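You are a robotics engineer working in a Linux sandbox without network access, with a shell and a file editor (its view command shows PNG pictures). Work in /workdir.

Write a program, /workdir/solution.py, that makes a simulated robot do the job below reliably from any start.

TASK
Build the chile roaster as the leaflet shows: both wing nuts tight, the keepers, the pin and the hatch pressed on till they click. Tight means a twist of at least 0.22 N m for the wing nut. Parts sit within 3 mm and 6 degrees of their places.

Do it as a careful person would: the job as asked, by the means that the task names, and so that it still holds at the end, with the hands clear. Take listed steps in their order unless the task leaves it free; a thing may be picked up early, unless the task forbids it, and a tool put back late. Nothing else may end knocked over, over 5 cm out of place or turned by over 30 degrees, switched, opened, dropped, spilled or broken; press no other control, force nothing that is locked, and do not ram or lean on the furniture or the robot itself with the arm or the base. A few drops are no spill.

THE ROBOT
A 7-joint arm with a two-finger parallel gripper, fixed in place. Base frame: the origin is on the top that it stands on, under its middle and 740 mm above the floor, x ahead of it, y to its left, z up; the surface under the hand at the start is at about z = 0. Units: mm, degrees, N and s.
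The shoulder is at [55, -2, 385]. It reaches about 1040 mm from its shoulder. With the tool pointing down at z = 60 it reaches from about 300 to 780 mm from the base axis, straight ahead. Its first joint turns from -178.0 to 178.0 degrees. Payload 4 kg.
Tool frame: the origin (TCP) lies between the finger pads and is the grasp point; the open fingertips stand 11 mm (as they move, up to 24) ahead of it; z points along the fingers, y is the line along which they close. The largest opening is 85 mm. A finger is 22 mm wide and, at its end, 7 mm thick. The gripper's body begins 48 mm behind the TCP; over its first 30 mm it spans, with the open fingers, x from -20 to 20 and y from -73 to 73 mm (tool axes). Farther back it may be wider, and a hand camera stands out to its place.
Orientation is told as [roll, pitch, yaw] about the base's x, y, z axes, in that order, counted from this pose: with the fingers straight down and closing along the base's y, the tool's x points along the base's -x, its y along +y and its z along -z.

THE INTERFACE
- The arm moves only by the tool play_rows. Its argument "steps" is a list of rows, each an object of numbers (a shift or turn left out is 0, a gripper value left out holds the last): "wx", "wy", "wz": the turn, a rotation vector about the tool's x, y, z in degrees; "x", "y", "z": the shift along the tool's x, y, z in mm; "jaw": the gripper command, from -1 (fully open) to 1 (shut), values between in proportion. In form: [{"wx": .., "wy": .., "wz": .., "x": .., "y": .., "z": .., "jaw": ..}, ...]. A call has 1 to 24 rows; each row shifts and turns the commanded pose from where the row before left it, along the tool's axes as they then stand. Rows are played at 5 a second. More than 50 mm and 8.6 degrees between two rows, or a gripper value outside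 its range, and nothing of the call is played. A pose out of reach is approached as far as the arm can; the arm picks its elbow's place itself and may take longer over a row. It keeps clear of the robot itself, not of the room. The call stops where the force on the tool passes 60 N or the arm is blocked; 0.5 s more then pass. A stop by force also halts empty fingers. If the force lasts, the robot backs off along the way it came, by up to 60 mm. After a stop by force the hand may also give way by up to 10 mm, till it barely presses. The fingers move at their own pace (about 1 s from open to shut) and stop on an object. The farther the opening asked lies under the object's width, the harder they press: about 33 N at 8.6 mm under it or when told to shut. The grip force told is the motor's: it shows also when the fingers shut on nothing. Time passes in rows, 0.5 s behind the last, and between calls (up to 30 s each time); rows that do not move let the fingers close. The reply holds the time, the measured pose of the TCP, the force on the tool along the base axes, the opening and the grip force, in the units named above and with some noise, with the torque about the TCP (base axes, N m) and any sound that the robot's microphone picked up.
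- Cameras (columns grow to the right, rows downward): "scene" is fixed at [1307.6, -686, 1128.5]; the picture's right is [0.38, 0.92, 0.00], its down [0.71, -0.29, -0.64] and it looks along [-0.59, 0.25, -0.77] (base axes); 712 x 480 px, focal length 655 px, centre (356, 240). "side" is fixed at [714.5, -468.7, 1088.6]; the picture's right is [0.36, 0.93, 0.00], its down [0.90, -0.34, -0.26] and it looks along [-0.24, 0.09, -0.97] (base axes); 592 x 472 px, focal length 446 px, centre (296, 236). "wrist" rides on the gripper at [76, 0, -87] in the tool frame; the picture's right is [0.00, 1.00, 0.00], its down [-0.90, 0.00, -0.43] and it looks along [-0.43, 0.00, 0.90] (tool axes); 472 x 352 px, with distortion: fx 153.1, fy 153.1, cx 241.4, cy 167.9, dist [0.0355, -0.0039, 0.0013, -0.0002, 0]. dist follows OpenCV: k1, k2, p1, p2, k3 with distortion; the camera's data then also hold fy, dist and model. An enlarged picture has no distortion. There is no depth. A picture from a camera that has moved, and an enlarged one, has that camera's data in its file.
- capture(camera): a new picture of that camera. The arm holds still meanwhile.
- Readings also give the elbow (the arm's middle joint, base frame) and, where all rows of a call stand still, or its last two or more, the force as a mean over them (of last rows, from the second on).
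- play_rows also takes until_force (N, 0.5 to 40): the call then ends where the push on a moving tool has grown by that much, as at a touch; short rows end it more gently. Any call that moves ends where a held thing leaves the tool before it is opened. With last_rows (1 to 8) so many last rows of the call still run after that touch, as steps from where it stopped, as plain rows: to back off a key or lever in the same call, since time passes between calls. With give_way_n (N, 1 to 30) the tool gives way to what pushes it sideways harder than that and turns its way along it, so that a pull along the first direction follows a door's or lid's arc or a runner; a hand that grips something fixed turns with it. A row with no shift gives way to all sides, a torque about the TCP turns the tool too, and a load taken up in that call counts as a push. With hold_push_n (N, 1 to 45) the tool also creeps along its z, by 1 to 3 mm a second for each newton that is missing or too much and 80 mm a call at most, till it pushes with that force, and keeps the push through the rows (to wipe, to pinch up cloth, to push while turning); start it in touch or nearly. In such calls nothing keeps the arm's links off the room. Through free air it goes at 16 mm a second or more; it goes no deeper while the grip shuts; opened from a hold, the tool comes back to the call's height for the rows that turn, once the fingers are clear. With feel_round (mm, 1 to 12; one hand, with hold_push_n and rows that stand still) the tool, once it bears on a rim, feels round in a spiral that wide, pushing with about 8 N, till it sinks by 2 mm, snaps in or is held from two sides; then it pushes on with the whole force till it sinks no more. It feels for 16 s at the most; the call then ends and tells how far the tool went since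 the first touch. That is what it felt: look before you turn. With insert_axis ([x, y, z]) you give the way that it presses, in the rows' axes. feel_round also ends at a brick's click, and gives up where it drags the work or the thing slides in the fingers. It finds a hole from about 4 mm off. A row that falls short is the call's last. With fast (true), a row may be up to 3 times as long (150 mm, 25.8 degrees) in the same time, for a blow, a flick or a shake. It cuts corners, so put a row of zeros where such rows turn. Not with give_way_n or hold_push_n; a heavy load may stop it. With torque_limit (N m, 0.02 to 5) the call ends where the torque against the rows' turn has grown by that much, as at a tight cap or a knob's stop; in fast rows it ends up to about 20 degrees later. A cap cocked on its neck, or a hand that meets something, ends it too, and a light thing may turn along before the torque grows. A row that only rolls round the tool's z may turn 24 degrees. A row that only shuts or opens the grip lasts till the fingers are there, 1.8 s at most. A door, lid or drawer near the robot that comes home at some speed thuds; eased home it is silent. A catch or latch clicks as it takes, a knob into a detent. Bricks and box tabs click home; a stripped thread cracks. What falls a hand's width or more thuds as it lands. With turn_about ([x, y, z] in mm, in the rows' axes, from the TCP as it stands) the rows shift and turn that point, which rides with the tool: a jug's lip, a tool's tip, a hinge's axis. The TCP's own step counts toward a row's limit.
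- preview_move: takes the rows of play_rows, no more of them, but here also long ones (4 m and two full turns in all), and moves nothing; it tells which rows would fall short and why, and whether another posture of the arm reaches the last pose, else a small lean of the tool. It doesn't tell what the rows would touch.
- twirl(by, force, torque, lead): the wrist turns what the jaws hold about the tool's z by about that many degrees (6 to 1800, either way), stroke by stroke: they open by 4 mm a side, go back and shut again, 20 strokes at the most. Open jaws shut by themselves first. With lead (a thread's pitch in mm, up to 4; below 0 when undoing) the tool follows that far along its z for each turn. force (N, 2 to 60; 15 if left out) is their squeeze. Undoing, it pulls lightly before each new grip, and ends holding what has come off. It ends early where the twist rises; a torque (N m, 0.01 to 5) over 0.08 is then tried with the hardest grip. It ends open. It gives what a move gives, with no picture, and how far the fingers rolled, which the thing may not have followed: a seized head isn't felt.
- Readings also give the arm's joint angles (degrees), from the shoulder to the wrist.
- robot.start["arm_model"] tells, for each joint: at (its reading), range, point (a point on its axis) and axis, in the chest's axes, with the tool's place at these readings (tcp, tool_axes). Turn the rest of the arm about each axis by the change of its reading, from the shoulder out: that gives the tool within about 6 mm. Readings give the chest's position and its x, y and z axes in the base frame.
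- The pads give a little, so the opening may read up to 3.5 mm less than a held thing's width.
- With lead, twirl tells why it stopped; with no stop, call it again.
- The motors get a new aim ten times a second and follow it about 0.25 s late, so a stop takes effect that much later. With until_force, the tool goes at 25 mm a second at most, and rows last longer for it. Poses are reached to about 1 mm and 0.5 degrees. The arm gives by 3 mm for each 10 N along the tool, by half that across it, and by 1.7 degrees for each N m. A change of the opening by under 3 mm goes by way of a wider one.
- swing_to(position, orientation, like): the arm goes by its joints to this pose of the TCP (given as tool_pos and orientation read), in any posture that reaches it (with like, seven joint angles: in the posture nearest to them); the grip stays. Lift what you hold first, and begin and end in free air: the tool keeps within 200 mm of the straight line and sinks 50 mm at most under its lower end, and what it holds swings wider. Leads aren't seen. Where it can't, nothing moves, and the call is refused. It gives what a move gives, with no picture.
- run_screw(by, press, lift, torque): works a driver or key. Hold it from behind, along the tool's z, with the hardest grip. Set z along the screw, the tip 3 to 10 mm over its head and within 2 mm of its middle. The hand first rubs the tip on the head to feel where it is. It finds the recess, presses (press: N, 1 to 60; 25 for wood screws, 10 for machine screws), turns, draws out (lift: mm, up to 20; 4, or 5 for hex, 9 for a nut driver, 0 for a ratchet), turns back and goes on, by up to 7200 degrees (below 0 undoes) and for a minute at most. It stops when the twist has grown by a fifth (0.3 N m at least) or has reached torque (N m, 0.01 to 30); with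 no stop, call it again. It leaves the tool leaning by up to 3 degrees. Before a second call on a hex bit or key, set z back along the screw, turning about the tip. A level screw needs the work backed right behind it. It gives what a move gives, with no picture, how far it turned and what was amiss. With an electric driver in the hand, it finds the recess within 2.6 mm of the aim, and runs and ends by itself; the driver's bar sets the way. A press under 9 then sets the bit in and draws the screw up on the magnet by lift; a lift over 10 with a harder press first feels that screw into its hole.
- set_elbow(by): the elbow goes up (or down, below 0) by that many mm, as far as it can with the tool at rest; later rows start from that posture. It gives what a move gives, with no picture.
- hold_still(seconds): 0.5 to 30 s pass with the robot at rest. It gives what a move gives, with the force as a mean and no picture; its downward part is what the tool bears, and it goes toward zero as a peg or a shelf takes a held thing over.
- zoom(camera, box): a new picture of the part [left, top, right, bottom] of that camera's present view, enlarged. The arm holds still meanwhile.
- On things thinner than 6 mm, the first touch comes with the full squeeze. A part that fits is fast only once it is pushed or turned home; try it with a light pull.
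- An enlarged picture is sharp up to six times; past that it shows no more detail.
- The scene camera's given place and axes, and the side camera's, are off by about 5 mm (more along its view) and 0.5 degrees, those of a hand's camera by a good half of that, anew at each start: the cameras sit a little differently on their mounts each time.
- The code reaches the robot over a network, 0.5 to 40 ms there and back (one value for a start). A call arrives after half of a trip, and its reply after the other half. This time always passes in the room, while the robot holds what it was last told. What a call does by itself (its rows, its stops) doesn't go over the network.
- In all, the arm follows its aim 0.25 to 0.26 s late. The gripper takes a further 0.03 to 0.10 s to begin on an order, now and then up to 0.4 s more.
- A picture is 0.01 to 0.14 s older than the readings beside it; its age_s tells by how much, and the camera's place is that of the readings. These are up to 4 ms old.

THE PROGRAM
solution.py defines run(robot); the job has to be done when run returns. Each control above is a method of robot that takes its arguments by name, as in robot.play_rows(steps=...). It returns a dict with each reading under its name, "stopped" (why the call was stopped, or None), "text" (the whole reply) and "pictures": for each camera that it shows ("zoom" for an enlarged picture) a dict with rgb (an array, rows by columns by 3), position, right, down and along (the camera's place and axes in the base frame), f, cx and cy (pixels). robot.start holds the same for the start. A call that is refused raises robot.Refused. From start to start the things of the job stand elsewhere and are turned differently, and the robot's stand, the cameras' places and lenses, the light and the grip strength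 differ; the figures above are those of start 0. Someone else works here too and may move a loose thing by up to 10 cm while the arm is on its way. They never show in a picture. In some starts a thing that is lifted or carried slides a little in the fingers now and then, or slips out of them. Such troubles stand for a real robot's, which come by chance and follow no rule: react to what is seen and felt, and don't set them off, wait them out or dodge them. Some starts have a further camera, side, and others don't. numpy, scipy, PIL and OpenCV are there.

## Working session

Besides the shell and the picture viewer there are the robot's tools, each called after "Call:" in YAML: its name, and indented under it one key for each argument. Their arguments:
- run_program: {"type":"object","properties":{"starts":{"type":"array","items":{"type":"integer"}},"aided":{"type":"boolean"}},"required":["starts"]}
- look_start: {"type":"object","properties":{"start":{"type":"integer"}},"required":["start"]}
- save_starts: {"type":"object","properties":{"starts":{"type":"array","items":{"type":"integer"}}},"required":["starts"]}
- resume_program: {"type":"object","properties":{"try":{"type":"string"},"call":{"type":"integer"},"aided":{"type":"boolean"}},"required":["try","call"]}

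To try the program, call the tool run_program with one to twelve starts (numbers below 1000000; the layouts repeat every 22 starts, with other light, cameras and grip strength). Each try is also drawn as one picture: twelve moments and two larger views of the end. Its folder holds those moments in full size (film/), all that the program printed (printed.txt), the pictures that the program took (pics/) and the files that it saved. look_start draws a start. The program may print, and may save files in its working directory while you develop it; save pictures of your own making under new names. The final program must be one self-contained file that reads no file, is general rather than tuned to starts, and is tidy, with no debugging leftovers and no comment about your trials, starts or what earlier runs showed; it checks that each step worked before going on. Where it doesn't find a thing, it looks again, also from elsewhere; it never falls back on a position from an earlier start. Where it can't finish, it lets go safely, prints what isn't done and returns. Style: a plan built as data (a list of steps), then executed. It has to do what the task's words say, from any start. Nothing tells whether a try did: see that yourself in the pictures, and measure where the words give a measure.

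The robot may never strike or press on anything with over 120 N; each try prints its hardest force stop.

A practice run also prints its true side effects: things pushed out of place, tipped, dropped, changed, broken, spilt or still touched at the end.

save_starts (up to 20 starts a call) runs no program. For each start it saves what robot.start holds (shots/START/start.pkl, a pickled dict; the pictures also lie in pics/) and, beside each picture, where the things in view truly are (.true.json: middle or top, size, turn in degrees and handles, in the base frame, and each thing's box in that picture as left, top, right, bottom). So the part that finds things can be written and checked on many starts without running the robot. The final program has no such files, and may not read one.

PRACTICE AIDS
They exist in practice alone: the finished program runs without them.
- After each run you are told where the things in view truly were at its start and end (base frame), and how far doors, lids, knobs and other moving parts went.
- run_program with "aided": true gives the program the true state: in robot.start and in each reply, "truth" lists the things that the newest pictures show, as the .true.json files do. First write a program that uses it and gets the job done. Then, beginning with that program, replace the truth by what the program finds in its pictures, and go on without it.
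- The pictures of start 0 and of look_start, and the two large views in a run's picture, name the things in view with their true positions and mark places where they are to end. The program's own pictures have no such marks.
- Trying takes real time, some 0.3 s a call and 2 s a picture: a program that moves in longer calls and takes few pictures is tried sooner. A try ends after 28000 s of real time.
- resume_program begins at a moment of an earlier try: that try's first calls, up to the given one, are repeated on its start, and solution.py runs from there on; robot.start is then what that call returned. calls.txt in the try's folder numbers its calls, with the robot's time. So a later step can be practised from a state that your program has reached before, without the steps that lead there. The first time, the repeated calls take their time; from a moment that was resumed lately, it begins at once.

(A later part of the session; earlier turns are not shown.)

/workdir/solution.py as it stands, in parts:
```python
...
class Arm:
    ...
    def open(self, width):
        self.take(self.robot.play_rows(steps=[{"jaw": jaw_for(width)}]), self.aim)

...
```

```bash
cd /workdir; cat src/h_skills.py
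```

```text
# ----------------------------------------------------------------------------
# Fetching a part and fitting it, and setting things right after a setback.
# ----------------------------------------------------------------------------

GIVE = 0.7           # the arm gives by up to so many mm for each N
HOME = 3.5           # a part that stops this near to its place is taken to be in


class Fitter:
    """parts: what is fitted so far, by name; clicked: those held by a catch; jobs: the work on each nut.

    The part in hand goes from source to goal.
    """

    def __init__(self, robot):
        self.cell = Cell(robot)
        self.arm, self.eyes = self.cell.arm, Eyes(self.cell)
        self.survey, self.parts, self.clicked, self.jobs = Survey(self.eyes), {}, [], {}
        self.grip = self.source = self.goal = self.holder_home = None
        self.heard, self.begun = 0, set()

    def carry_on(self):
        """Notes where the held thing is now, and checks that it is still held."""
        thing = self.cell.held
        thing.pose = self.arm.pose @ self.cell.in_hand
        if self.arm.is_empty or "left the tool" in (self.arm.stopped or ""):
            raise Setback(f"the {thing.kind} slipped out")

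    def present_grip(self):
        return replace(self.grip, pose=inverse(self.cell.in_hand))

    def take_hold(self, thing):
        cell, arm, grip = self.cell, self.arm, self.grip
        arm.open(grip.width + grip.spare)
        cell.travel(thing.pose @ grip.pose @ shift(0, 0, -STAND_OFF))
        if not thing.host:
            self.eyes.confirm(thing)
        tool = thing.pose @ grip.pose
        arm.move(tool @ shift(0, 0, 10 - STAND_OFF))
        arm.line(tool, 5, rest=1, until_force=6)
        if apart(arm.pose, tool)[0] < 4:
            arm.shut()
        note("gripped", arm.width, grip.width, (inverse(tool) @ arm.pose)[:3, 3], arm.force)
        if arm.is_empty or abs(arm.width - grip.width) > 3.5:
            self.open_and_leave()
            if not thing.host:
                cell.things.remove(thing)
            raise Setback(f"the fingers missed the {thing.kind}")
        cell.in_hand = shift((inverse(arm.pose) @ tool)[:3, 3] * (1, 0, 1)) @ inverse(grip.pose)

    def open_and_leave(self):
        self.arm.open(self.grip.width + self.grip.spare)
        self.cell.held = None
        self.arm.move(self.arm.pose @ shift(0, 0, -STAND_OFF), 15, rest=2)

    def pick(self, thing):
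        """Grips the thing and lifts it off its station, but not into anything that stands over it."""
        cell, arm = self.cell, self.arm
        self.take_hold(thing)
        cell.held = thing
        path = [shift(-self.source.way * up) @ arm.aim for up in np.arange(1.5, self.source.stroke + 16, 2)]
        rooms = [cell.room(cell.moving(tool), 4) for tool in path] + [-np.inf]
        top = next(i for i, room in enumerate(rooms) if room > 0 and rooms[i + 1] < min(room - 0.2, 3) or i == len(path) - 1)
        arm.move(path[top], 10, rest=2)

    def stops(self, thing, rests, spots=4, step=45):
        """Stations on the table where the thing may be put down to be gripped anew.

        A keeper and a lying pin are lower than a slanted fingertip, so they are let go just over the table.
        """
        cell, stations = self.cell, []
        for (cost, spot), rest, yaw in itertools.product(cell.free_spots(thing, spots), rests, range(0, 360, step)):
            rolls = thing.kind == "pin" and abs(rest[2, 2]) < 0.5
            spins, slack = range(0, 360, 30) if rolls else [0], 8.5 * (rolls or thing.kind == "keeper")
            place = shift(*spot, 0) @ turn(Z, yaw) @ rest
            stations += [Station(cell.one("stand"), place @ turn(Z, spin), stroke=10, cost=cost, slack=slack) for spin in spins]
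        return [station for station in stations if cell.room([(thing.shape, station.pose)], 8, [thing]) >= 8]

    def shifts(self, thing):
        """Moves over the table after which a thing can be gripped, or at least drawn nearer, with their costs."""
        cell, inward = self.cell, unit((SHOULDER - thing.middle) * (1, 1, 0))

        def is_open(start, move):
            return cell.room([(thing.shape, shift(start + t * move) @ thing.pose) for t in np.arange(1, 7) / 6], 3, [thing]) >= 3

        for move in prism([point for radius in (30, 50, 80, 130) for point in circle(radius, n=18)], 2, [0]):
            cost = cell.spot_costs(thing, (thing.middle + move)[None, :2], -30)[0]
            if cost < np.inf and is_open(0, move):
                ends = [shift(move - short * unit(move)) @ turn_about(thing.middle, Z, angle) @ thing.pose
                        for short, angle in ((8, 0), (18, 15), (18, -15))]
                misses = sum(not can_grip(cell, thing, end) for end in ends)
                if misses < 3 or any(is_open(move, apply(turn(Z, angle), 130 * inward)) for angle in (0, 25, -25)):
                    yield cost + 1.7 * misses, move

    def shoves(self, thing):
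        """Ways to shift a thing with the shut fingertips: the tool at the start and the move, the best first."""
        cell, hand, tools = self.cell, hand_at(0), []
        aside = cross(unit((thing.middle - SHOULDER) * (1, 1, 0)), Z)
        for lean, slant, spin in itertools.product(range(0, 70, 10), range(-32, 33, 8), (0, 90, -90)):
            tool = turn(Z, slant) @ turn(aside, lean) @ frame(aside, -Z) @ turn(Z, spin)
            tool = placed(tool, thing.middle - apply(tool, (0, 0, tip_reach(0))))
            tool = shift(0, 0, 3 - lowest([(hand, tool)])) @ tool
            if cell.can_reach(tool) and apply(tool, (0, 0, tip_reach(0)))[2] < 14:
                tools.append(((lean / 40) ** 2 + abs(slant) / 60 + abs(spin) / 200, tool))
        pairs = itertools.product(tools, self.shifts(thing))
        for (_, tool), (_, move) in sorted(pairs, key=lambda pair: pair[0][0] + pair[1][0]):
            while posture(tool) is not None and gap(hand, tool, thing.shape, thing.pose, 5) < 5:
                tool = shift(-2 * unit(move)) @ tool
            path = [shift(share * move + up * Z) @ tool for share in (0, 1, 0.4, 0.7) for up in (0, 30)]
            if all(cell.room([(hand, step)], 4, [thing]) >= 4 and cell.can_reach(step) for step in path):
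                yield tool, move

    def shove(self, things):
        """Shifts one of these things, which no grip can take as they lie, to a better place; it is then to be found anew."""
        cell, arm = self.cell, self.arm
        for thing, tool, move in ((thing, *shove) for thing in things for shove in self.shoves(thing)):
            arm.shut()
            cell.travel(shift(0, 0, 30) @ tool)
            if arm.line(tool, 5, until_force=4):
                arm.line(shift(move + Z) @ tool, 5, until_force=9)
            note("shove", move, arm.pose[:3, 3] - tool[:3, 3], angle_between(tool[:3, 2], -Z), arm.force, arm.stopped)
            arm.move(shift(30 * Z - 4 * unit(move)) @ arm.pose, 10)
            return cell.things.remove(thing)
        if not self.make_way(things[0]):
            cell.things.remove(things[0])

    def make_way(self, thing):
        """Sets the holder aside if it is bare and stands next to this thing; returns whether it did."""
        for holder in self.cell.every("holder"):
            bare = self.cell.room([(holder.shape, holder.pose)], 3, [holder]) >= 3
            if bare and self.holder_home is None and 0 < norm(holder.middle - thing.middle) < 200:
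                self.holder_home = Station(self.cell.one("stand"), holder.pose, stroke=10)
                self.fetch("holder", self.stops(holder, [ORIGIN]))
                self.put_down(self.goal)
                return True
        return False

    def put_holder_back(self):
        holders, home = self.cell.every("holder"), self.holder_home
        if home and not any(max(apart(holder.pose, home.pose)) < 12 for holder in holders):
            self.fetch("holder", [home])
            self.put_down(home)

    def routes(self, things, goals, makeshift):
        """For each thing that can be taken to a goal: the cost, the first grip, where that leads, the start and the thing."""
        for thing in things:
            source = Station(self.cell.one("stand"), thing.pose, stroke=6)
            if apart(thing.pose, goals[0].pose)[0] < goals[0].stroke:
                source = replace(goals[0], place=inverse(goals[0].host.pose) @ thing.pose)
            rests = FIRM_RESTS[thing.kind]
            if makeshift and thing.lies_flat:
                rests = [*rests, shift(-thing.middle * (1, 1, 0)) @ thing.pose]
            stops = self.stops(thing, rests, 8, 15) if makeshift else self.stops(thing, rests)
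            with contextlib.suppress(Setback):
                yield *find_route(self.cell, thing, source, stops, goals, makeshift), source, thing

    def fetch(self, kind, goals):
        """Takes the handiest loose part of this kind, with a grip that suits one of the goals."""
        loose = [thing for thing in self.cell.every(kind) if not thing.host]
        if not loose:
            raise Setback(f"no {kind} is found")
        loose = [thing for thing in loose if apart(thing.pose, goals[0].pose)[0] < 60] or loose
        for _ in range(5):
            routes = list(self.routes(loose, goals, False)) or list(self.routes(loose, goals, True))
            if not routes:
                break
            _, self.grip, self.goal, self.source, thing = min(routes, key=lambda route: route[0])
            note("route", kind, _, "lean", angle_between((thing.pose @ self.grip.pose)[:3, 2], -Z), angle_between((self.goal.pose @ self.grip.pose)[:3, 2], -Z), self.grip.width, self.grip.spare, self.goal in goals, thing.pose[2, :3], self.goal.pose[2, :3])
            self.pick(thing)
            if self.goal in goals:
                return thing
            self.put_down(self.goal)
            loose = [thing]
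        self.shove(loose)
        raise Setback(f"no grip leads the {kind} to its place")

    def tool_for(self, station, short):
        return shift(-station.way * short) @ station.pose @ inverse(self.cell.in_hand)

    def offset(self, station):
        """How far the held thing is short of the station, and beside the way there."""
        self.carry_on()
        miss = self.cell.held.pose[:3, 3] - station.pose[:3, 3]
        return -miss @ station.way, miss - station.way * (miss @ station.way)

    def hover(self, station):
        """A pose of the tool short of the station, raised as far as need be for its camera to see what it holds."""
        cell, options = self.cell, []
        for up in (0, 25, 50):
            tool = shift(0, 0, up) @ self.tool_for(station, station.stroke + 14)
            cell.held.pose = tool @ cell.in_hand
            if not up or cell.can_reach(tool):
                options.append((self.eyes.share_seen("wrist", cell.held, tool) - up / 300, up, tool))
        note("hover", [option[0] for option in options])
        return max(options)[2]

    def centre_on(self, station, onward, aside=0 * X):
        """Moves the held thing onward, and most of the way to the station's axis or to a line this far aside of it."""
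        self.arm.move(shift(station.way * onward + 0.7 * (aside - self.offset(station)[1])) @ self.arm.aim, 5, rest=1)

    def bring(self, station):
        """Takes the held thing to just short of where it goes in, by what the cameras see of both."""
        cell = self.cell
        cell.travel(self.hover(station))
        self.carry_on()
        self.eyes.sight()
        if awkwardness(cell, cell.held, station, self.present_grip(), -2) is None:
            raise Setback(f"the {cell.held.kind} has slid too far in the fingers")
        self.arm.move(self.tool_for(station, station.stroke + 7), 8, rest=1)
        for _ in range(2):
            self.centre_on(station, 2)
        note("over", self.offset(station))

    def push(self, station, force, past, stride=2.5, **options):
        """Moves the held thing in until it meets this force or is this far past its place; returns how far short it is."""
        arm = self.arm
        arm.line(shift(station.way * (self.offset(station)[0] + past)) @ arm.aim, stride, until_force=force, **options)
        note("pushed", force, self.offset(station), arm.force, arm.width, arm.stopped and arm.stopped[18:50])
        return self.offset(station)[0]

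    def let_go(self, lead):
        """Opens the fingers with the tool's aim this far ahead of the tool, and draws back."""
        self.arm.move(placed(self.arm.aim, self.arm.pose[:3, 3] + lead), rest=1)
        self.carry_on()
        self.open_and_leave()

    def put_down(self, station):
        """Lowers the held thing until it bears, or the fingertips all but touch the table."""
        thing = self.cell.held
        release = replace(station, slack=0).release(thing.shape, self.grip) or station
        self.cell.travel(self.tool_for(release, station.stroke + 20))
        self.push(release, 2.5, min(8, lowest([(hand_at(self.arm.width), self.tool_for(release, 0))]) - 0.5))
        self.let_go(0 * Z)
        thing.pose = shift((thing.pose - release.pose)[:3, 3] * (1, 1, 0)) @ station.pose
        self.eyes.confirm(thing)

    def has_clicked(self):
        """Whether the part that is being put in was last heard to click."""
        return self.arm.sounds[self.heard:][-1:] in (["snap"], ["click"])

    def side_steps(self, station):
        """Lifts the held part off the rim where it has caught, and sets it over a new spot each time that it's asked."""
        ring = prism(circle(1.4, n=7)[[0, 3, 6, 2, 5, 1, 4]], 2, [0])
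        for aside in [0 * X, *apply(frame(station.pose[:3, 1], station.way), ring)]:
            self.centre_on(station, -2.5, aside)
            self.centre_on(station, 0.5, aside)
            yield True

    def press_home(self, station, click):
        """Presses the held part in, trying and feeling for its place if need be; returns whether it is in."""
        arm, side_steps = self.arm, self.side_steps(station)
        short = self.push(station, 4, 5)
        while short > station.stroke - 3.5 and next(side_steps, False):
            short = self.push(station, 3, 5, 1.5)
        if short > HOME and not self.has_clicked():
            arm.press(station.way, 9, feel_round=3)
            short = self.offset(station)[0]
            note("felt", self.offset(station), arm.force, arm.stopped, arm.sounds)
        for force in (10, 16, 26):
            if click and not self.has_clicked() and -HOME - 1.5 < short < HOME + 3:
                short = self.push(station, force, min(short, 0) + 2 + force * GIVE)
        return self.has_clicked() if click else abs(short) < HOME

    def relieve(self, station, unloaded):
        """Yields to what pushes the held part across its way."""
        arm = self.arm
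        for _ in range(4):
            arm.follow([arm.aim], rest=2)
            load = arm.force - unloaded
            load -= station.way * (load @ station.way)
            note("  load", load @ station.pose[:3, :3], self.offset(station)[1] @ station.pose[:3, :3])
            if norm(load) < 1.2:
                return
            arm.move(shift(0.25 * load) @ arm.aim)

    def slide_home(self, station):
        """Slides the held part, which meets no stop, to its place; returns whether it is there."""
        arm, side_steps = self.arm, self.side_steps(station)
        arm.follow([arm.aim], rest=3)
        unloaded, short = arm.force, self.offset(station)[0]
        for _ in range(16):
            before, short = short, self.push(station, 2.5, 0, 1.5)
            self.relieve(station, unloaded)
            caught = before - short < 0.7 and short > station.stroke - 6
            if abs(short) < 0.8 or caught and not next(side_steps, False):
                break
        note("slid", self.offset(station))
        return abs(self.offset(station)[0]) < 2

    def draw_back(self, station):
        self.arm.move(shift(-station.way * (station.stroke + 14 - self.offset(station)[0])) @ self.arm.aim, 5)

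    def insert(self, station, step):
        for _ in range(3):
            self.bring(station)
            self.heard = len(self.arm.sounds)
            if self.slide_home(station) if step.slides else self.press_home(station, step.click):
                return
            self.draw_back(station)
        raise Setback(f"the {step.kind} doesn't go in")

    def mount(self, step):
        cell, host = self.cell, self.parts[step.host]
        goals = [Station(host, step.place @ turn(Z, angle), step.along, step.stroke) for angle in step.twins]
        if host.kind == "drum":
            self.level(host, 2.5 if step in self.begun else 6)
        self.begun.add(step)
        if all(thing.host for thing in cell.every(step.kind)):
            cell.things.append(Thing(step.kind, goals[0].pose))
            self.eyes.inspect(cell.things[-1], goals[0])
        thing = self.fetch(step.kind, goals)
        station = self.goal
        self.insert(station, step)
        self.let_go(station.way * 1.8 * step.click)
        if host.kind == "drum":
            self.eyes.examine(host)
        self.eyes.inspect(thing, station)
        off = norm(apply(thing.pose, [0 * X, thing.shape.middle]) - apply(station.pose, [0 * X, thing.shape.middle])).min()
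        axis = 0 if step.kind == "drum" else 2
        tilt = angle_between(thing.pose[:3, axis], station.pose[:3, axis])
        note("sits", off, tilt, self.arm.sounds[self.heard:])
        if not (off < HOME and tilt < 7 + 4 * step.slides or off < 10 and self.has_clicked()):
            raise Setback(f"the {step.kind} doesn't sit right")
        thing.pose, thing.host, self.parts[step.name] = station.pose, host, thing
        self.clicked += [thing] * step.click

    def steer(self, thing, place):
        """Grips the drum or a part of it, turns the drum level by it and lets it go at this place on the drum, if a grip allows."""
        cell, drum = self.cell, self.parts["drum"]
        level = drum.pose @ turn(X, -drum.lean)
        start, goal = (Station(thing, inverse(thing.pose) @ pose, stroke=0) for pose in (thing.pose, level @ place))
        try:
            self.grip = find_route(cell, thing, start, [], [goal])[1]
        except Setback:
            return False
        self.take_hold(thing)
        self.arm.line(level @ place @ inverse(cell.in_hand), 1.5, rest=2)
        self.open_and_leave()
        cell.move(drum, level)
        return True

    def set_true(self, crank):
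        """Sets the crank right where it has shifted or turned as it was let go; it always droops a little."""
        eyes, drum = self.eyes, crank.host
        place, hub = inverse(drum.pose) @ crank.pose, 7.5 * X
        for _ in range(3):
            views = eyes.examine(drum)
            eyes.come_to_see(crank)
            guesses = [drum.pose @ place @ turn(Y, 4) @ turn(X, angle) for angle in (0, 7, -7)]
            body = eyes.refit(crank, views + eyes.close_ups(crank, 12), (6, 4, 4, 2, 1, 1), guesses, axes=drum.pose[:3, :3], pivot=hub)
            error = inverse(drum.pose @ place) @ body.pose
            note("true", apply(error, hub) - hub, rotvec(error), drum.lean, body.support, body.samples)
            if body.support < 0.7:
                return
            crank.pose = body.pose
            if abs(apply(error, hub) - hub)[0] < 1.5 and abs(rotvec(error)[2]) < 2 and abs(drum.lean) < 5 or not self.steer(crank, place):
                return

    def level(self, drum, within):
        """Turns the open drum until its opening is uppermost."""
        self.eyes.examine(drum)
        for _ in range(3):
            note("lean", drum.lean)
            if abs(drum.lean) < within or not self.steer(drum, ORIGIN):
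                return
            self.eyes.examine(drum)

    def steady(self, hatch):
        """Turns the hatch uppermost, and lays the axle's ends against opposite sides of the forks so that it doesn't roll away."""
        drum = hatch.host
        pressed = shift(0, 0, -1.3) @ inverse(drum.pose) @ hatch.pose
        self.eyes.examine(drum)
        for askew in (2.5, -2.5) * 4:
            note("lean", drum.lean)
            if not self.steer(hatch, turn(Z, askew) @ pressed):
                return
            self.secure()
            self.eyes.examine(drum)
            before = drum.lean
            self.arm.follow([self.arm.aim], rest=23)
            self.eyes.examine(drum)
            note("lean", before, "then", drum.lean)
            if abs(drum.lean) < 3.5 and abs(drum.lean - before) < 1:
                return

    def press_again(self, thing):
        """Presses on the top of a fitted part with the shut fingertips."""
        cell, arm = self.cell, self.arm
        station = Station(thing, ORIGIN, stroke=0)
        tips = [shift(0, 0, thing.shape.high[2]) @ turn(Z, spin) @ turn(Y, lean) @ DOWN @ shift(0, 0, -tip_reach(0))
                for lean in (0, 10, -10) for spin in range(0, 360, 45)]
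        tip = next((tip for tip in tips if awkwardness(cell, thing, station, Grip(tip, 0, 0, 0), 3) is not None), None)
        if tip is None:
            raise Setback(f"there is no room to press the {thing.kind}")
        arm.shut()
        cell.travel(shift(0, 0, 12) @ thing.pose @ tip)
        arm.line(shift(0, 0, -9) @ thing.pose @ tip, 1.5, until_force=8)
        note("pressed", thing.kind, (arm.pose @ inverse(tip) @ inverse(thing.pose))[:3, 3], arm.force, arm.sounds)
        arm.move(shift(0, 0, 25) @ arm.pose, 10)

    def secure(self):
        """Presses the parts that have clicked again while one is heard to have come loose; returns whether all hold."""
        def all_hold():
            return len(self.arm.sounds) - 2 * self.arm.sounds.count("pop") >= len(self.clicked)

        for thing in reversed(self.clicked):
            if not all_hold():
                self.press_again(thing)
        return all_hold()

    def set_aside(self):
        """Puts the held thing down: in a firm rest if its grip allows that, else where it was, else in any rest."""
        cell, thing, grip = self.cell, self.cell.held, self.present_grip()

        def leaning(station):
            return angle_between((station.pose @ grip.pose)[:3, 2], -Z)

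        was = [self.source] if self.source is not self.goal and self.source.host.kind == "stand" else []
        for stations in (self.stops(thing, FIRM_RESTS[thing.kind]), was, self.stops(thing, OTHER_RESTS[thing.kind])):
            for station in sorted(stations, key=lambda station: station.cost + (leaning(station) / 32) ** 2):
                if leaning(station) < STEEPEST and awkwardness(cell, thing, station.release(thing.shape, grip), grip, 0.3) is not None:
                    return self.put_down(station)
        hanging = self.arm.pose @ cell.in_hand
        low = lowest([(thing.shape, hanging)])
        self.put_down(Station(cell.one("stand"), placed(hanging, (*cell.free_spots(thing)[0][1], hanging[2, 3] - low))))

    def rise(self):
        """Takes the hand straight up, as far as it can, clear of all that stands on the table."""
        arm = self.arm
        for rise in np.arange(ALL_CLEAR + 70 - lowest(self.cell.moving(arm.pose)), 5, -25):
            if self.cell.can_reach(shift(0, 0, rise) @ arm.pose):
                return arm.line(shift(0, 0, rise) @ arm.pose, 5, until_force=15)

    def empty_hand(self):
        """Puts down what the hand holds, or notes where it has dropped, and takes the hand clear."""
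        cell, arm, thing, goal = self.cell, self.arm, self.cell.held, self.goal
        if thing:
            arm.shut()
            beyond = apart(arm.pose @ cell.in_hand, goal.pose)[0] - goal.stroke
            caught = abs(arm.width - self.grip.width) > 3.5 and cell.room([(hand_at(arm.width), arm.pose)], 2) < 2
            if caught:
                self.open_and_leave()
            if caught or arm.is_empty:
                cell.held = None
                if beyond < 30 and goal.host.kind != "stand":
                    with contextlib.suppress(Setback):
                        self.eyes.inspect(thing, goal)
                else:
                    cell.things.remove(thing)
            else:
                if beyond < 5:
                    self.draw_back(goal)
                self.set_aside()
        self.rise()

    def recover(self):
        place = self.arm.pose[:3, 3]
        if self.grip:
            self.grip.cost += 1
        self.empty_hand()
        self.survey.recheck(place)
```

```bash
cd /workdir; free -m; nproc; df -h /workdir | tail -1; python -m pyflakes solution.py 2>&1 | head; python - <<'E'
import ast,builtins,symtable
src=open('solution.py').read()
ns={}
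exec(compile(src,'solution.py','exec'),ns)
def walk(t):
    for s in t.get_symbols():
        if s.is_global() and s.is_referenced() and s.get_name() not in ns and not hasattr(builtins,s.get_name()): print('undefined',s.get_name(),t.get_name())
    for c in t.get_children(): walk(c)
walk(symtable.symtable(src,'s','exec'))
print('ok')
E
cp -r src /tmp/src_048
```

```text
               total        used        free      shared  buff/cache   available
Mem:            3984         373        3183          13         679        3610
Swap:              0           0           0
2
/dev/vda        252G  5.3G   76G   7% /
python3.13: No module named pyflakes
undefined start top
undefined length top
undefined spin top
undefined angle top
undefined i top
undefined z top
ok
```

Call:
run_program:
  starts: [20,21,198,200,202,205,211,214,215,217]

```text
start 20: the program ran to its end; ended at 1927 s after 1320 calls; force stops 0; side effects: none; picture: runs/048_start20/film.png
truly, at the start (base frame, mm): roaster base middle [432.0, -246.0, 19.0], turned -177.0 degrees; roaster upright middle [677.0, -339.0, 56.0], turned -70.0 degrees; roaster upright middle [273.0, -388.0, 56.0], turned 3.0 degrees; flame spreader middle [149.0, -222.0, 8.0], turned -1.0 degrees; mesh drum middle [768.0, -157.0, 46.0], turned 13.0 degrees; crank middle [910.0, -371.0, 35.0], turned 60.0 degrees; wing nut middle [626.0, -429.0, 11.0], turned 76.0 degrees; axle keeper middle [459.0, -376.0, 9.0], turned 95.0 degrees; wing nut middle [351.0, -107.0, 11.0], turned 142.0 degrees; axle keeper middle [110.0, -301.0, 9.0], turned 155.0 degrees; drum hatch middle [186.0, -22.0, 15.0], turned -113.0 degrees; linch pin middle [925.0, -219.0, 7.0], turned 128.0 degrees; chile roaster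 leaflet middle [509.0, 73.0, 133.0], turned 4.0 degrees
truly, at the end (base frame, mm): roaster base middle [438.0, -255.0, 19.0], turned -171.0 degrees; roaster upright middle [322.0, -275.0, 70.0], turned -170.0 degrees; roaster upright middle [554.0, -236.0, 70.0], turned 9.0 degrees; flame spreader middle [439.0, -255.0, 22.0], turned -170.0 degrees; mesh drum middle [455.0, -252.0, 110.0], turned 10.0 degrees; crank middle [571.0, -232.0, 84.0], turned 9.0 degrees; wing nut middle [314.0, -276.0, 30.0], turned 165.0 degrees; axle keeper middle [347.0, -271.0, 129.0], turned 9.0 degrees; wing nut middle [563.0, -235.0, 30.0], turned 159.0 degrees; axle keeper middle [530.0, -240.0, 129.0], turned 10.0 degrees; drum hatch middle [438.0, -256.0, 166.0], turned 10.0 degrees; linch pin middle [565.0, -233.0, 119.0], turned 30.0 degrees; chile roaster leaflet middle [509.0, 73.0, 133.0], turned 4.0 degrees
crank: the crank isn't where it was
crank: the crank isn't seen well in the fingers
linch pin: no grip leads the pin to its place
linch pin: no grip leads the pin to its place
The roaster is built.

start 21: the program ran to its end; ended at 1430 s after 939 calls; force stops 0; side effects: none; picture: runs/048_start21/film.png
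truly, at the start (base frame, mm): roaster base middle [534.0, -82.0, 19.0], turned 136.0 degrees; roaster upright middle [481.0, 181.0, 56.0], turned 23.0 degrees; roaster upright middle [640.0, -433.0, 56.0], turned -46.0 degrees; flame spreader middle [775.0, -278.0, 8.0], turned -161.0 degrees; mesh drum middle [210.0, 90.0, 46.0], turned 137.0 degrees; crank middle [274.0, 343.0, 35.0], turned 75.0 degrees; wing nut middle [728.0, -29.0, 11.0], turned -92.0 degrees; axle keeper middle [377.0, 189.0, 9.0], turned 47.0 degrees; wing nut middle [325.0, -19.0, 11.0], turned 170.0 degrees; axle keeper middle [743.0, -168.0, 9.0], turned 59.0 degrees; drum hatch middle [459.0, -208.0, 15.0], turned -11.0 degrees; linch pin middle [328.0, 177.0, 19.0], turned -117.0 degrees; chile roaster leaflet middle [312.0, -314.0, 133.0], turned 133.0 degrees
truly, at the end (base frame, mm): roaster base middle [551.0, -77.0, 19.0], turned 143.0 degrees; roaster upright middle [645.0, -148.0, 70.0], turned -37.0 degrees; roaster upright middle [457.0, -6.0, 70.0], turned 143.0 degrees; flame spreader middle [551.0, -77.0, 22.0], turned 143.0 degrees; mesh drum middle [538.0, -67.0, 110.0], turned 143.0 degrees; crank middle [443.0, 2.0, 84.0], turned 144.0 degrees; wing nut middle [651.0, -153.0, 30.0], turned 113.0 degrees; axle keeper middle [625.0, -133.0, 129.0], turned -37.0 degrees; wing nut middle [450.0, -1.0, 30.0], turned 110.0 degrees; axle keeper middle [477.0, -21.0, 129.0], turned -37.0 degrees; drum hatch middle [553.0, -75.0, 166.0], turned 143.0 degrees; linch pin middle [448.0, 0.0, 119.0], turned -129.0 degrees; chile roaster leaflet middle [312.0, -314.0, 133.0], turned 133.0 degrees
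The roaster is built.

start 198: the program ran to its end; ended at 1561 s after 1125 calls; force stops 0; side effects: none; picture: runs/048_start198/film.png
truly, at the start (base frame, mm): roaster base middle [460.0, -285.0, 19.0], turned 0.0 degrees; roaster upright middle [697.0, -395.0, 56.0], turned 167.0 degrees; roaster upright middle [304.0, -410.0, 56.0], turned 93.0 degrees; flame spreader middle [198.0, -271.0, 8.0], turned 1.0 degrees; mesh drum middle [770.0, -159.0, 46.0], turned 13.0 degrees; crank middle [593.0, -447.0, 35.0], turned -37.0 degrees; wing nut middle [445.0, -89.0, 11.0], turned 143.0 degrees; axle keeper middle [897.0, -348.0, 9.0], turned -70.0 degrees; wing nut middle [219.0, -348.0, 11.0], turned -169.0 degrees; axle keeper middle [120.0, -374.0, 9.0], turned -82.0 degrees; drum hatch middle [284.0, -131.0, 15.0], turned -4.0 degrees; linch pin middle [721.0, -237.0, 19.0], turned -150.0 degrees; chile roaster leaflet middle [504.0, 69.0, 133.0], turned 2.0 degrees
truly, at the end (base frame, mm): roaster base middle [434.0, -268.0, 19.0], turned 7.0 degrees; roaster upright middle [551.0, -254.0, 70.0], turned 7.0 degrees; roaster upright middle [317.0, -283.0, 70.0], turned -173.0 degrees; flame spreader middle [434.0, -269.0, 22.0], turned 7.0 degrees; mesh drum middle [450.0, -266.0, 110.0], turned 7.0 degrees; crank middle [568.0, -252.0, 84.0], turned 7.0 degrees; wing nut middle [559.0, -253.0, 30.0], turned 158.0 degrees; axle keeper middle [526.0, -257.0, 129.0], turned 7.0 degrees; wing nut middle [309.0, -283.0, 30.0], turned -23.0 degrees; axle keeper middle [341.0, -280.0, 129.0], turned -173.0 degrees; drum hatch middle [433.0, -268.0, 166.0], turned -173.0 degrees; linch pin middle [561.0, -252.0, 119.0],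 turned 165.0 degrees; crank holder middle [803.0, -340.0, 46.0], turned 0.0 degrees
right keeper: no grip leads the keeper to its place
right keeper: no grip leads the keeper to its place
right keeper: a swing was stopped (the held thing left the tool; the commanded pose is now the measured one)
linch pin: the pin isn't where it was
leaving the holder where it stood: a swing was stopped (the held thing left the tool; the commanded pose is now the measured one)
The roaster is built.

start 200: the program ran to its end; ended at 1613 s after 1144 calls; force stops 0; side effects: none; picture: runs/048_start200/film.png
truly, at the start (base frame, mm): roaster base middle [393.0, 393.0, 19.0], turned -179.0 degrees; roaster upright middle [161.0, 454.0, 56.0], turned -46.0 degrees; roaster upright middle [658.0, 414.0, 56.0], turned 90.0 degrees; flame spreader middle [697.0, 323.0, 8.0], turned -167.0 degrees; mesh drum middle [81.0, 272.0, 46.0], turned 176.0 degrees; crank middle [-30.0, 518.0, 35.0], turned -61.0 degrees; wing nut middle [503.0, 289.0, 11.0], turned -13.0 degrees; axle keeper middle [296.0, 270.0, 9.0], turned -177.0 degrees; wing nut middle [332.0, 251.0, 11.0], turned 91.0 degrees; axle keeper middle [356.0, 522.0, 9.0], turned -145.0 degrees; drum hatch middle [713.0, 173.0, 15.0], turned 22.0 degrees; linch pin middle [261.0, 473.0, 19.0], turned 37.0 degrees; crank holder middle [45.0, 440.0, 46.0], turned 180.0 degrees
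truly, at the end (base frame, mm): roaster base middle [381.0, 401.0, 19.0], turned -178.0 degrees; roaster upright middle [498.0, 407.0, 70.0], turned 2.0 degrees; roaster upright middle [263.0, 396.0, 70.0], turned -178.0 degrees; flame spreader middle [381.0, 402.0, 22.0], turned 2.0 degrees; mesh drum middle [364.0, 401.0, 110.0], turned -177.0 degrees; crank middle [246.0, 396.0, 84.0], turned -178.0 degrees; wing nut middle [506.0, 406.0, 30.0], turned -27.0 degrees; axle keeper middle [473.0, 405.0, 129.0], turned -178.0 degrees; wing nut middle [255.0, 396.0, 30.0], turned 153.0 degrees; axle keeper middle [288.0, 397.0, 129.0], turned 3.0 degrees; drum hatch middle [381.0, 402.0, 166.0], turned 3.0 degrees; linch pin middle [252.0, 395.0, 119.0], turned -141.0 degrees; crank holder middle [45.0, 440.0, 46.0], turned 180.0 degrees; chile roaster leaflet middle [402.0, 25.0, 133.0], turned 174.0 degrees
drum: the fingers missed the drum
crank: a swing was stopped (the held thing left the tool; the commanded pose is now the measured one)
setting the crank true: a move was stopped (stopped in row 3: the arm was blocked (upper arm on something outside); the commanded pose is now the measured one)
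linch pin: a move was stopped (stopped in row 1: the held thing left the tool; the commanded pose is now the measured one)
The roaster is built.

start 202: the program ran to its end; ended at 1667 s after 1100 calls; force stops 0; side effects: none; picture: runs/048_start202/film.png
truly, at the start (base frame, mm): roaster base middle [494.0, 308.0, 19.0], turned -178.0 degrees; roaster upright middle [232.0, 431.0, 56.0], turned -90.0 degrees; roaster upright middle [635.0, 147.0, 56.0], turned -146.0 degrees; flame spreader middle [880.0, 211.0, 8.0], turned -166.0 degrees; mesh drum middle [298.0, 148.0, 46.0], turned 175.0 degrees; crank middle [165.0, 373.0, 16.0], turned -8.0 degrees; wing nut middle [354.0, 440.0, 11.0], turned 70.0 degrees; axle keeper middle [91.0, 323.0, 9.0], turned -156.0 degrees; wing nut middle [546.0, 109.0, 11.0], turned -152.0 degrees; axle keeper middle [760.0, 220.0, 9.0], turned 37.0 degrees; drum hatch middle [777.0, 359.0, 15.0], turned 57.0 degrees; linch pin middle [109.0, 438.0, 19.0], turned -7.0 degrees; crank holder middle [186.0, 331.0, 46.0], turned 155.0 degrees
truly, at the end (base frame, mm): roaster base middle [501.0, 309.0, 19.0], turned -171.0 degrees; roaster upright middle [618.0, 327.0, 70.0], turned 9.0 degrees; roaster upright middle [385.0, 291.0, 70.0], turned -171.0 degrees; flame spreader middle [501.0, 309.0, 22.0], turned -171.0 degrees; mesh drum middle [485.0, 306.0, 110.0], turned -171.0 degrees; crank middle [369.0, 288.0, 84.0], turned -171.0 degrees; wing nut middle [377.0, 290.0, 30.0], turned -18.0 degrees; axle keeper middle [593.0, 323.0, 129.0], turned 9.0 degrees; wing nut middle [626.0, 328.0, 30.0], turned 160.0 degrees; axle keeper middle [410.0, 294.0, 129.0], turned 9.0 degrees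; drum hatch middle [502.0, 308.0, 166.0], turned 9.0 degrees; linch pin middle [375.0, 288.0, 120.0], turned 23.0 degrees; crank holder middle [186.0, 331.0, 46.0], turned 155.0 degrees; chile roaster leaflet middle [399.0, -51.0, 133.0], turned 178.0 degrees
flame spreader: the fingers missed the spreader
The roaster is built.

start 205: the program ran to its end; ended at 1942 s after 1278 calls; force stops 0; side effects: none; picture: runs/048_start205/film.png
truly, at the start (base frame, mm): roaster base middle [513.0, -39.0, 19.0], turned 135.0 degrees; roaster upright middle [487.0, 209.0, 56.0], turned 9.0 degrees; roaster upright middle [665.0, -29.0, 56.0], turned -133.0 degrees; flame spreader middle [613.0, -318.0, 8.0], turned -130.0 degrees; mesh drum middle [208.0, 106.0, 46.0], turned 126.0 degrees; crank middle [423.0, 208.0, 10.0], turned -69.0 degrees; wing nut middle [617.0, 59.0, 11.0], turned -52.0 degrees; axle keeper middle [324.0, -51.0, 9.0], turned -119.0 degrees; wing nut middle [361.0, -143.0, 11.0], turned -170.0 degrees; axle keeper middle [829.0, -240.0, 9.0], turned 43.0 degrees; drum hatch middle [471.0, -202.0, 15.0], turned 49.0 degrees; linch pin middle [366.0, 292.0, 19.0], turned 83.0 degrees; chile roaster leaflet middle [309.0, -288.0, 133.0], turned 135.0 degrees
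truly, at the end (base frame, mm): roaster base middle [534.0, -22.0, 19.0], turned 146.0 degrees; roaster upright middle [632.0, -87.0, 70.0], turned -33.0 degrees; roaster upright middle [436.0, 43.0, 70.0], turned 146.0 degrees; flame spreader middle [535.0, -22.0, 22.0], turned -34.0 degrees; mesh drum middle [520.0, -13.0, 110.0], turned 147.0 degrees; crank middle [421.0, 52.0, 84.0], turned 147.0 degrees; wing nut middle [639.0, -92.0, 30.0], turned -46.0 degrees; axle keeper middle [611.0, -73.0, 129.0], turned 146.0 degrees; wing nut middle [430.0, 48.0, 30.0], turned 118.0 degrees; axle keeper middle [457.0, 29.0, 129.0], turned -34.0 degrees; drum hatch middle [535.0, -21.0, 166.0], turned -33.0 degrees; linch pin middle [427.0, 49.0, 119.0], turned 119.0 degrees; crank holder middle [313.0, 206.0, 46.0], turned 159.0 degrees; chile roaster leaflet middle [309.0, -288.0, 133.0], turned 135.0 degrees
left wing nut: a swing was stopped (the held thing left the tool; the commanded pose is now the measured one)
drum: the drum isn't seen well in the fingers
crank: a move was stopped (stopped in row 1: the held thing left the tool; the commanded pose is now the measured one)
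linch pin: a move was stopped (stopped in row 5: the held thing left the tool; the commanded pose is now the measured one)
linch pin: there is no free way for the arm
The roaster is built.

start 211: the program ran to its end; ended at 1572 s after 1044 calls; force stops 0; side effects: none; picture: runs/048_start211/film.png
truly, at the start (base frame, mm): roaster base middle [513.0, -39.0, 19.0], turned 135.0 degrees; roaster upright middle [304.0, 352.0, 56.0], turned 87.0 degrees; roaster upright middle [674.0, -196.0, 56.0], turned -24.0 degrees; flame spreader middle [775.0, -249.0, 8.0], turned 40.0 degrees; mesh drum middle [220.0, 109.0, 46.0], turned 117.0 degrees; crank middle [468.0, 274.0, 23.0], turned 94.0 degrees; wing nut middle [593.0, 90.0, 11.0], turned 9.0 degrees; axle keeper middle [363.0, 282.0, 9.0], turned 172.0 degrees; wing nut middle [580.0, -289.0, 11.0], turned 32.0 degrees; axle keeper middle [534.0, -240.0, 9.0], turned 17.0 degrees; drum hatch middle [671.0, -400.0, 15.0], turned 161.0 degrees; linch pin middle [519.0, 106.0, 19.0], turned -120.0 degrees; crank holder middle [386.0, 192.0, 46.0], turned 121.0 degrees
truly, at the end (base frame, mm): roaster base middle [519.0, -38.0, 19.0], turned 138.0 degrees; roaster upright middle [432.0, 41.0, 70.0], turned 138.0 degrees; roaster upright middle [606.0, -117.0, 70.0], turned -42.0 degrees; flame spreader middle [518.0, -38.0, 22.0], turned -43.0 degrees; mesh drum middle [506.0, -27.0, 110.0], turned 138.0 degrees; crank middle [418.0, 53.0, 84.0], turned 137.0 degrees; wing nut middle [612.0, -123.0, 30.0], turned -71.0 degrees; axle keeper middle [450.0, 25.0, 129.0], turned -42.0 degrees; wing nut middle [426.0, 47.0, 30.0], turned -86.0 degrees; axle keeper middle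 [588.0, -100.0, 129.0], turned -42.0 degrees; drum hatch middle [520.0, -37.0, 166.0], turned -42.0 degrees; linch pin middle [424.0, 48.0, 119.0], turned 61.0 degrees; crank holder middle [387.0, 192.0, 46.0], turned 121.0 degrees; chile roaster leaflet middle [353.0, -364.0, 133.0], turned 132.0 degrees
The roaster is built.

start 214: the program ran to its end; ended at 2016 s after 1394 calls; force stops 0; side effects: none; picture: runs/048_start214/film.png
truly, at the start (base frame, mm): roaster base middle [501.0, 385.0, 19.0], turned -180.0 degrees; roaster upright middle [253.0, 491.0, 56.0], turned 88.0 degrees; roaster upright middle [583.0, 253.0, 56.0], turned -116.0 degrees; flame spreader middle [722.0, 284.0, 8.0], turned 85.0 degrees; mesh drum middle [199.0, 263.0, 46.0], turned -176.0 degrees; crank middle [164.0, 492.0, 19.0], turned -64.0 degrees; wing nut middle [371.0, 277.0, 11.0], turned 172.0 degrees; axle keeper middle [384.0, 498.0, 9.0], turned 74.0 degrees; wing nut middle [661.0, 529.0, 11.0], turned 17.0 degrees; axle keeper middle [469.0, 515.0, 9.0], turned 57.0 degrees; drum hatch middle [798.0, 454.0, 15.0], turned -43.0 degrees; linch pin middle [38.0, 380.0, 19.0], turned -120.0 degrees; crank holder middle [132.0, 487.0, 46.0], turned -145.0 degrees
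truly, at the end (base frame, mm): roaster base middle [494.0, 387.0, 19.0], turned 179.0 degrees; roaster upright middle [612.0, 384.0, 70.0], turned -1.0 degrees; roaster upright middle [376.0, 390.0, 70.0], turned 179.0 degrees; flame spreader middle [494.0, 387.0, 22.0], turned -1.0 degrees; mesh drum middle [477.0, 388.0, 110.0], turned 179.0 degrees; crank middle [358.0, 392.0, 84.0], turned 179.0 degrees; wing nut middle [620.0, 384.0, 30.0], turned 150.0 degrees; axle keeper middle [587.0, 385.0, 129.0], turned -2.0 degrees; wing nut middle [368.0, 390.0, 30.0], turned -29.0 degrees; axle keeper middle [401.0, 390.0, 129.0], turned -2.0 degrees; drum hatch middle [494.0, 387.0, 166.0], turned -1.0 degrees; linch pin middle [366.0, 391.0, 119.0], turned -86.0 degrees; chile roaster leaflet middle [486.0, 28.0, 133.0], turned 174.0 degrees; crank holder middle [132.0, 487.0, 46.0], turned -145.0 degrees
right wing nut: the nut has slid too far in the fingers
The roaster is built.

start 215: the program ran to its end; ended at 1606 s after 1011 calls; force stops 0; side effects: none; picture: runs/048_start215/film.png
truly, at the start (base frame, mm): roaster base middle [499.0, 314.0, 19.0], turned -179.0 degrees; roaster upright middle [306.0, 503.0, 56.0], turned -83.0 degrees; roaster upright middle [579.0, 466.0, 56.0], turned 10.0 degrees; flame spreader middle [807.0, 430.0, 8.0], turned 38.0 degrees; mesh drum middle [123.0, 267.0, 46.0], turned 176.0 degrees; crank middle [-4.0, 458.0, 10.0], turned -111.0 degrees; wing nut middle [195.0, 570.0, 11.0], turned -6.0 degrees; axle keeper middle [98.0, 555.0, 9.0], turned 154.0 degrees; wing nut middle [501.0, 547.0, 11.0], turned -71.0 degrees; axle keeper middle [454.0, 524.0, 9.0], turned 157.0 degrees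; drum hatch middle [764.0, 236.0, 15.0], turned -92.0 degrees; linch pin middle [124.0, 359.0, 19.0], turned -139.0 degrees; crank holder middle [104.0, 470.0, 46.0], turned -179.0 degrees; chile roaster leaflet middle [391.0, 43.0, 133.0], turned 172.0 degrees
truly, at the end (base frame, mm): roaster base middle [487.0, 302.0, 19.0], turned -177.0 degrees; roaster upright middle [369.0, 296.0, 70.0], turned -177.0 degrees; roaster upright middle [604.0, 309.0, 70.0], turned 3.0 degrees; flame spreader middle [487.0, 302.0, 22.0], turned 3.0 degrees; mesh drum middle [470.0, 302.0, 110.0], turned -177.0 degrees; crank middle [353.0, 294.0, 84.0], turned -176.0 degrees; wing nut middle [613.0, 309.0, 30.0], turned -26.0 degrees; axle keeper middle [394.0, 297.0, 129.0], turned 3.0 degrees; wing nut middle [361.0, 296.0, 30.0], turned -21.0 degrees; axle keeper middle [579.0, 308.0, 129.0], turned -177.0 degrees; drum hatch middle [488.0, 302.0, 166.0], turned -177.0 degrees; linch pin middle [359.0, 295.0, 119.0], turned -139.0 degrees; chile roaster leaflet middle [391.0, 43.0, 133.0], turned 172.0 degrees; crank holder middle [104.0, 470.0, 46.0], turned -179.0 degrees
The roaster is built.

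start 217: the program ran to its end; ended at 1524 s after 960 calls; force stops 0; side effects: none; picture: runs/048_start217/film.png
truly, at the start (base frame, mm): roaster base middle [449.0, 335.0, 19.0], turned -178.0 degrees; roaster upright middle [194.0, 341.0, 56.0], turned 174.0 degrees; roaster upright middle [667.0, 355.0, 56.0], turned 9.0 degrees; flame spreader middle [758.0, 318.0, 8.0], turned -98.0 degrees; mesh drum middle [219.0, 208.0, 46.0], turned -150.0 degrees; crank middle [97.0, 309.0, 35.0], turned -179.0 degrees; wing nut middle [479.0, 215.0, 11.0], turned 57.0 degrees; axle keeper middle [28.0, 484.0, 9.0], turned -48.0 degrees; wing nut middle [379.0, 189.0, 11.0], turned 25.0 degrees; axle keeper middle [550.0, 448.0, 9.0], turned 125.0 degrees; drum hatch middle [610.0, 175.0, 15.0], turned -152.0 degrees; linch pin middle [245.0, 471.0, 7.0], turned -72.0 degrees; chile roaster leaflet middle [423.0, -4.0, 133.0], turned 180.0 degrees
truly, at the end (base frame, mm): roaster base middle [443.0, 331.0, 19.0], turned -172.0 degrees; roaster upright middle [327.0, 315.0, 70.0], turned -172.0 degrees; roaster upright middle [560.0, 348.0, 70.0], turned 8.0 degrees; flame spreader middle [443.0, 332.0, 22.0], turned 8.0 degrees; mesh drum middle [426.0, 329.0, 110.0], turned -172.0 degrees; crank middle [308.0, 312.0, 84.0], turned -172.0 degrees; wing nut middle [568.0, 349.0, 30.0], turned -24.0 degrees; axle keeper middle [535.0, 344.0, 129.0], turned -172.0 degrees; wing nut middle [318.0, 314.0, 30.0], turned -28.0 degrees; axle keeper middle [351.0, 318.0, 129.0], turned -172.0 degrees; drum hatch middle [443.0, 332.0, 166.0], turned 8.0 degrees; linch pin middle [315.0, 313.0, 119.0], turned 178.0 degrees; chile roaster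 leaflet middle [423.0, -4.0, 133.0], turned 180.0 degrees; crank holder middle [58.0, 375.0, 46.0], turned 152.0 degrees
The roaster is built.
```

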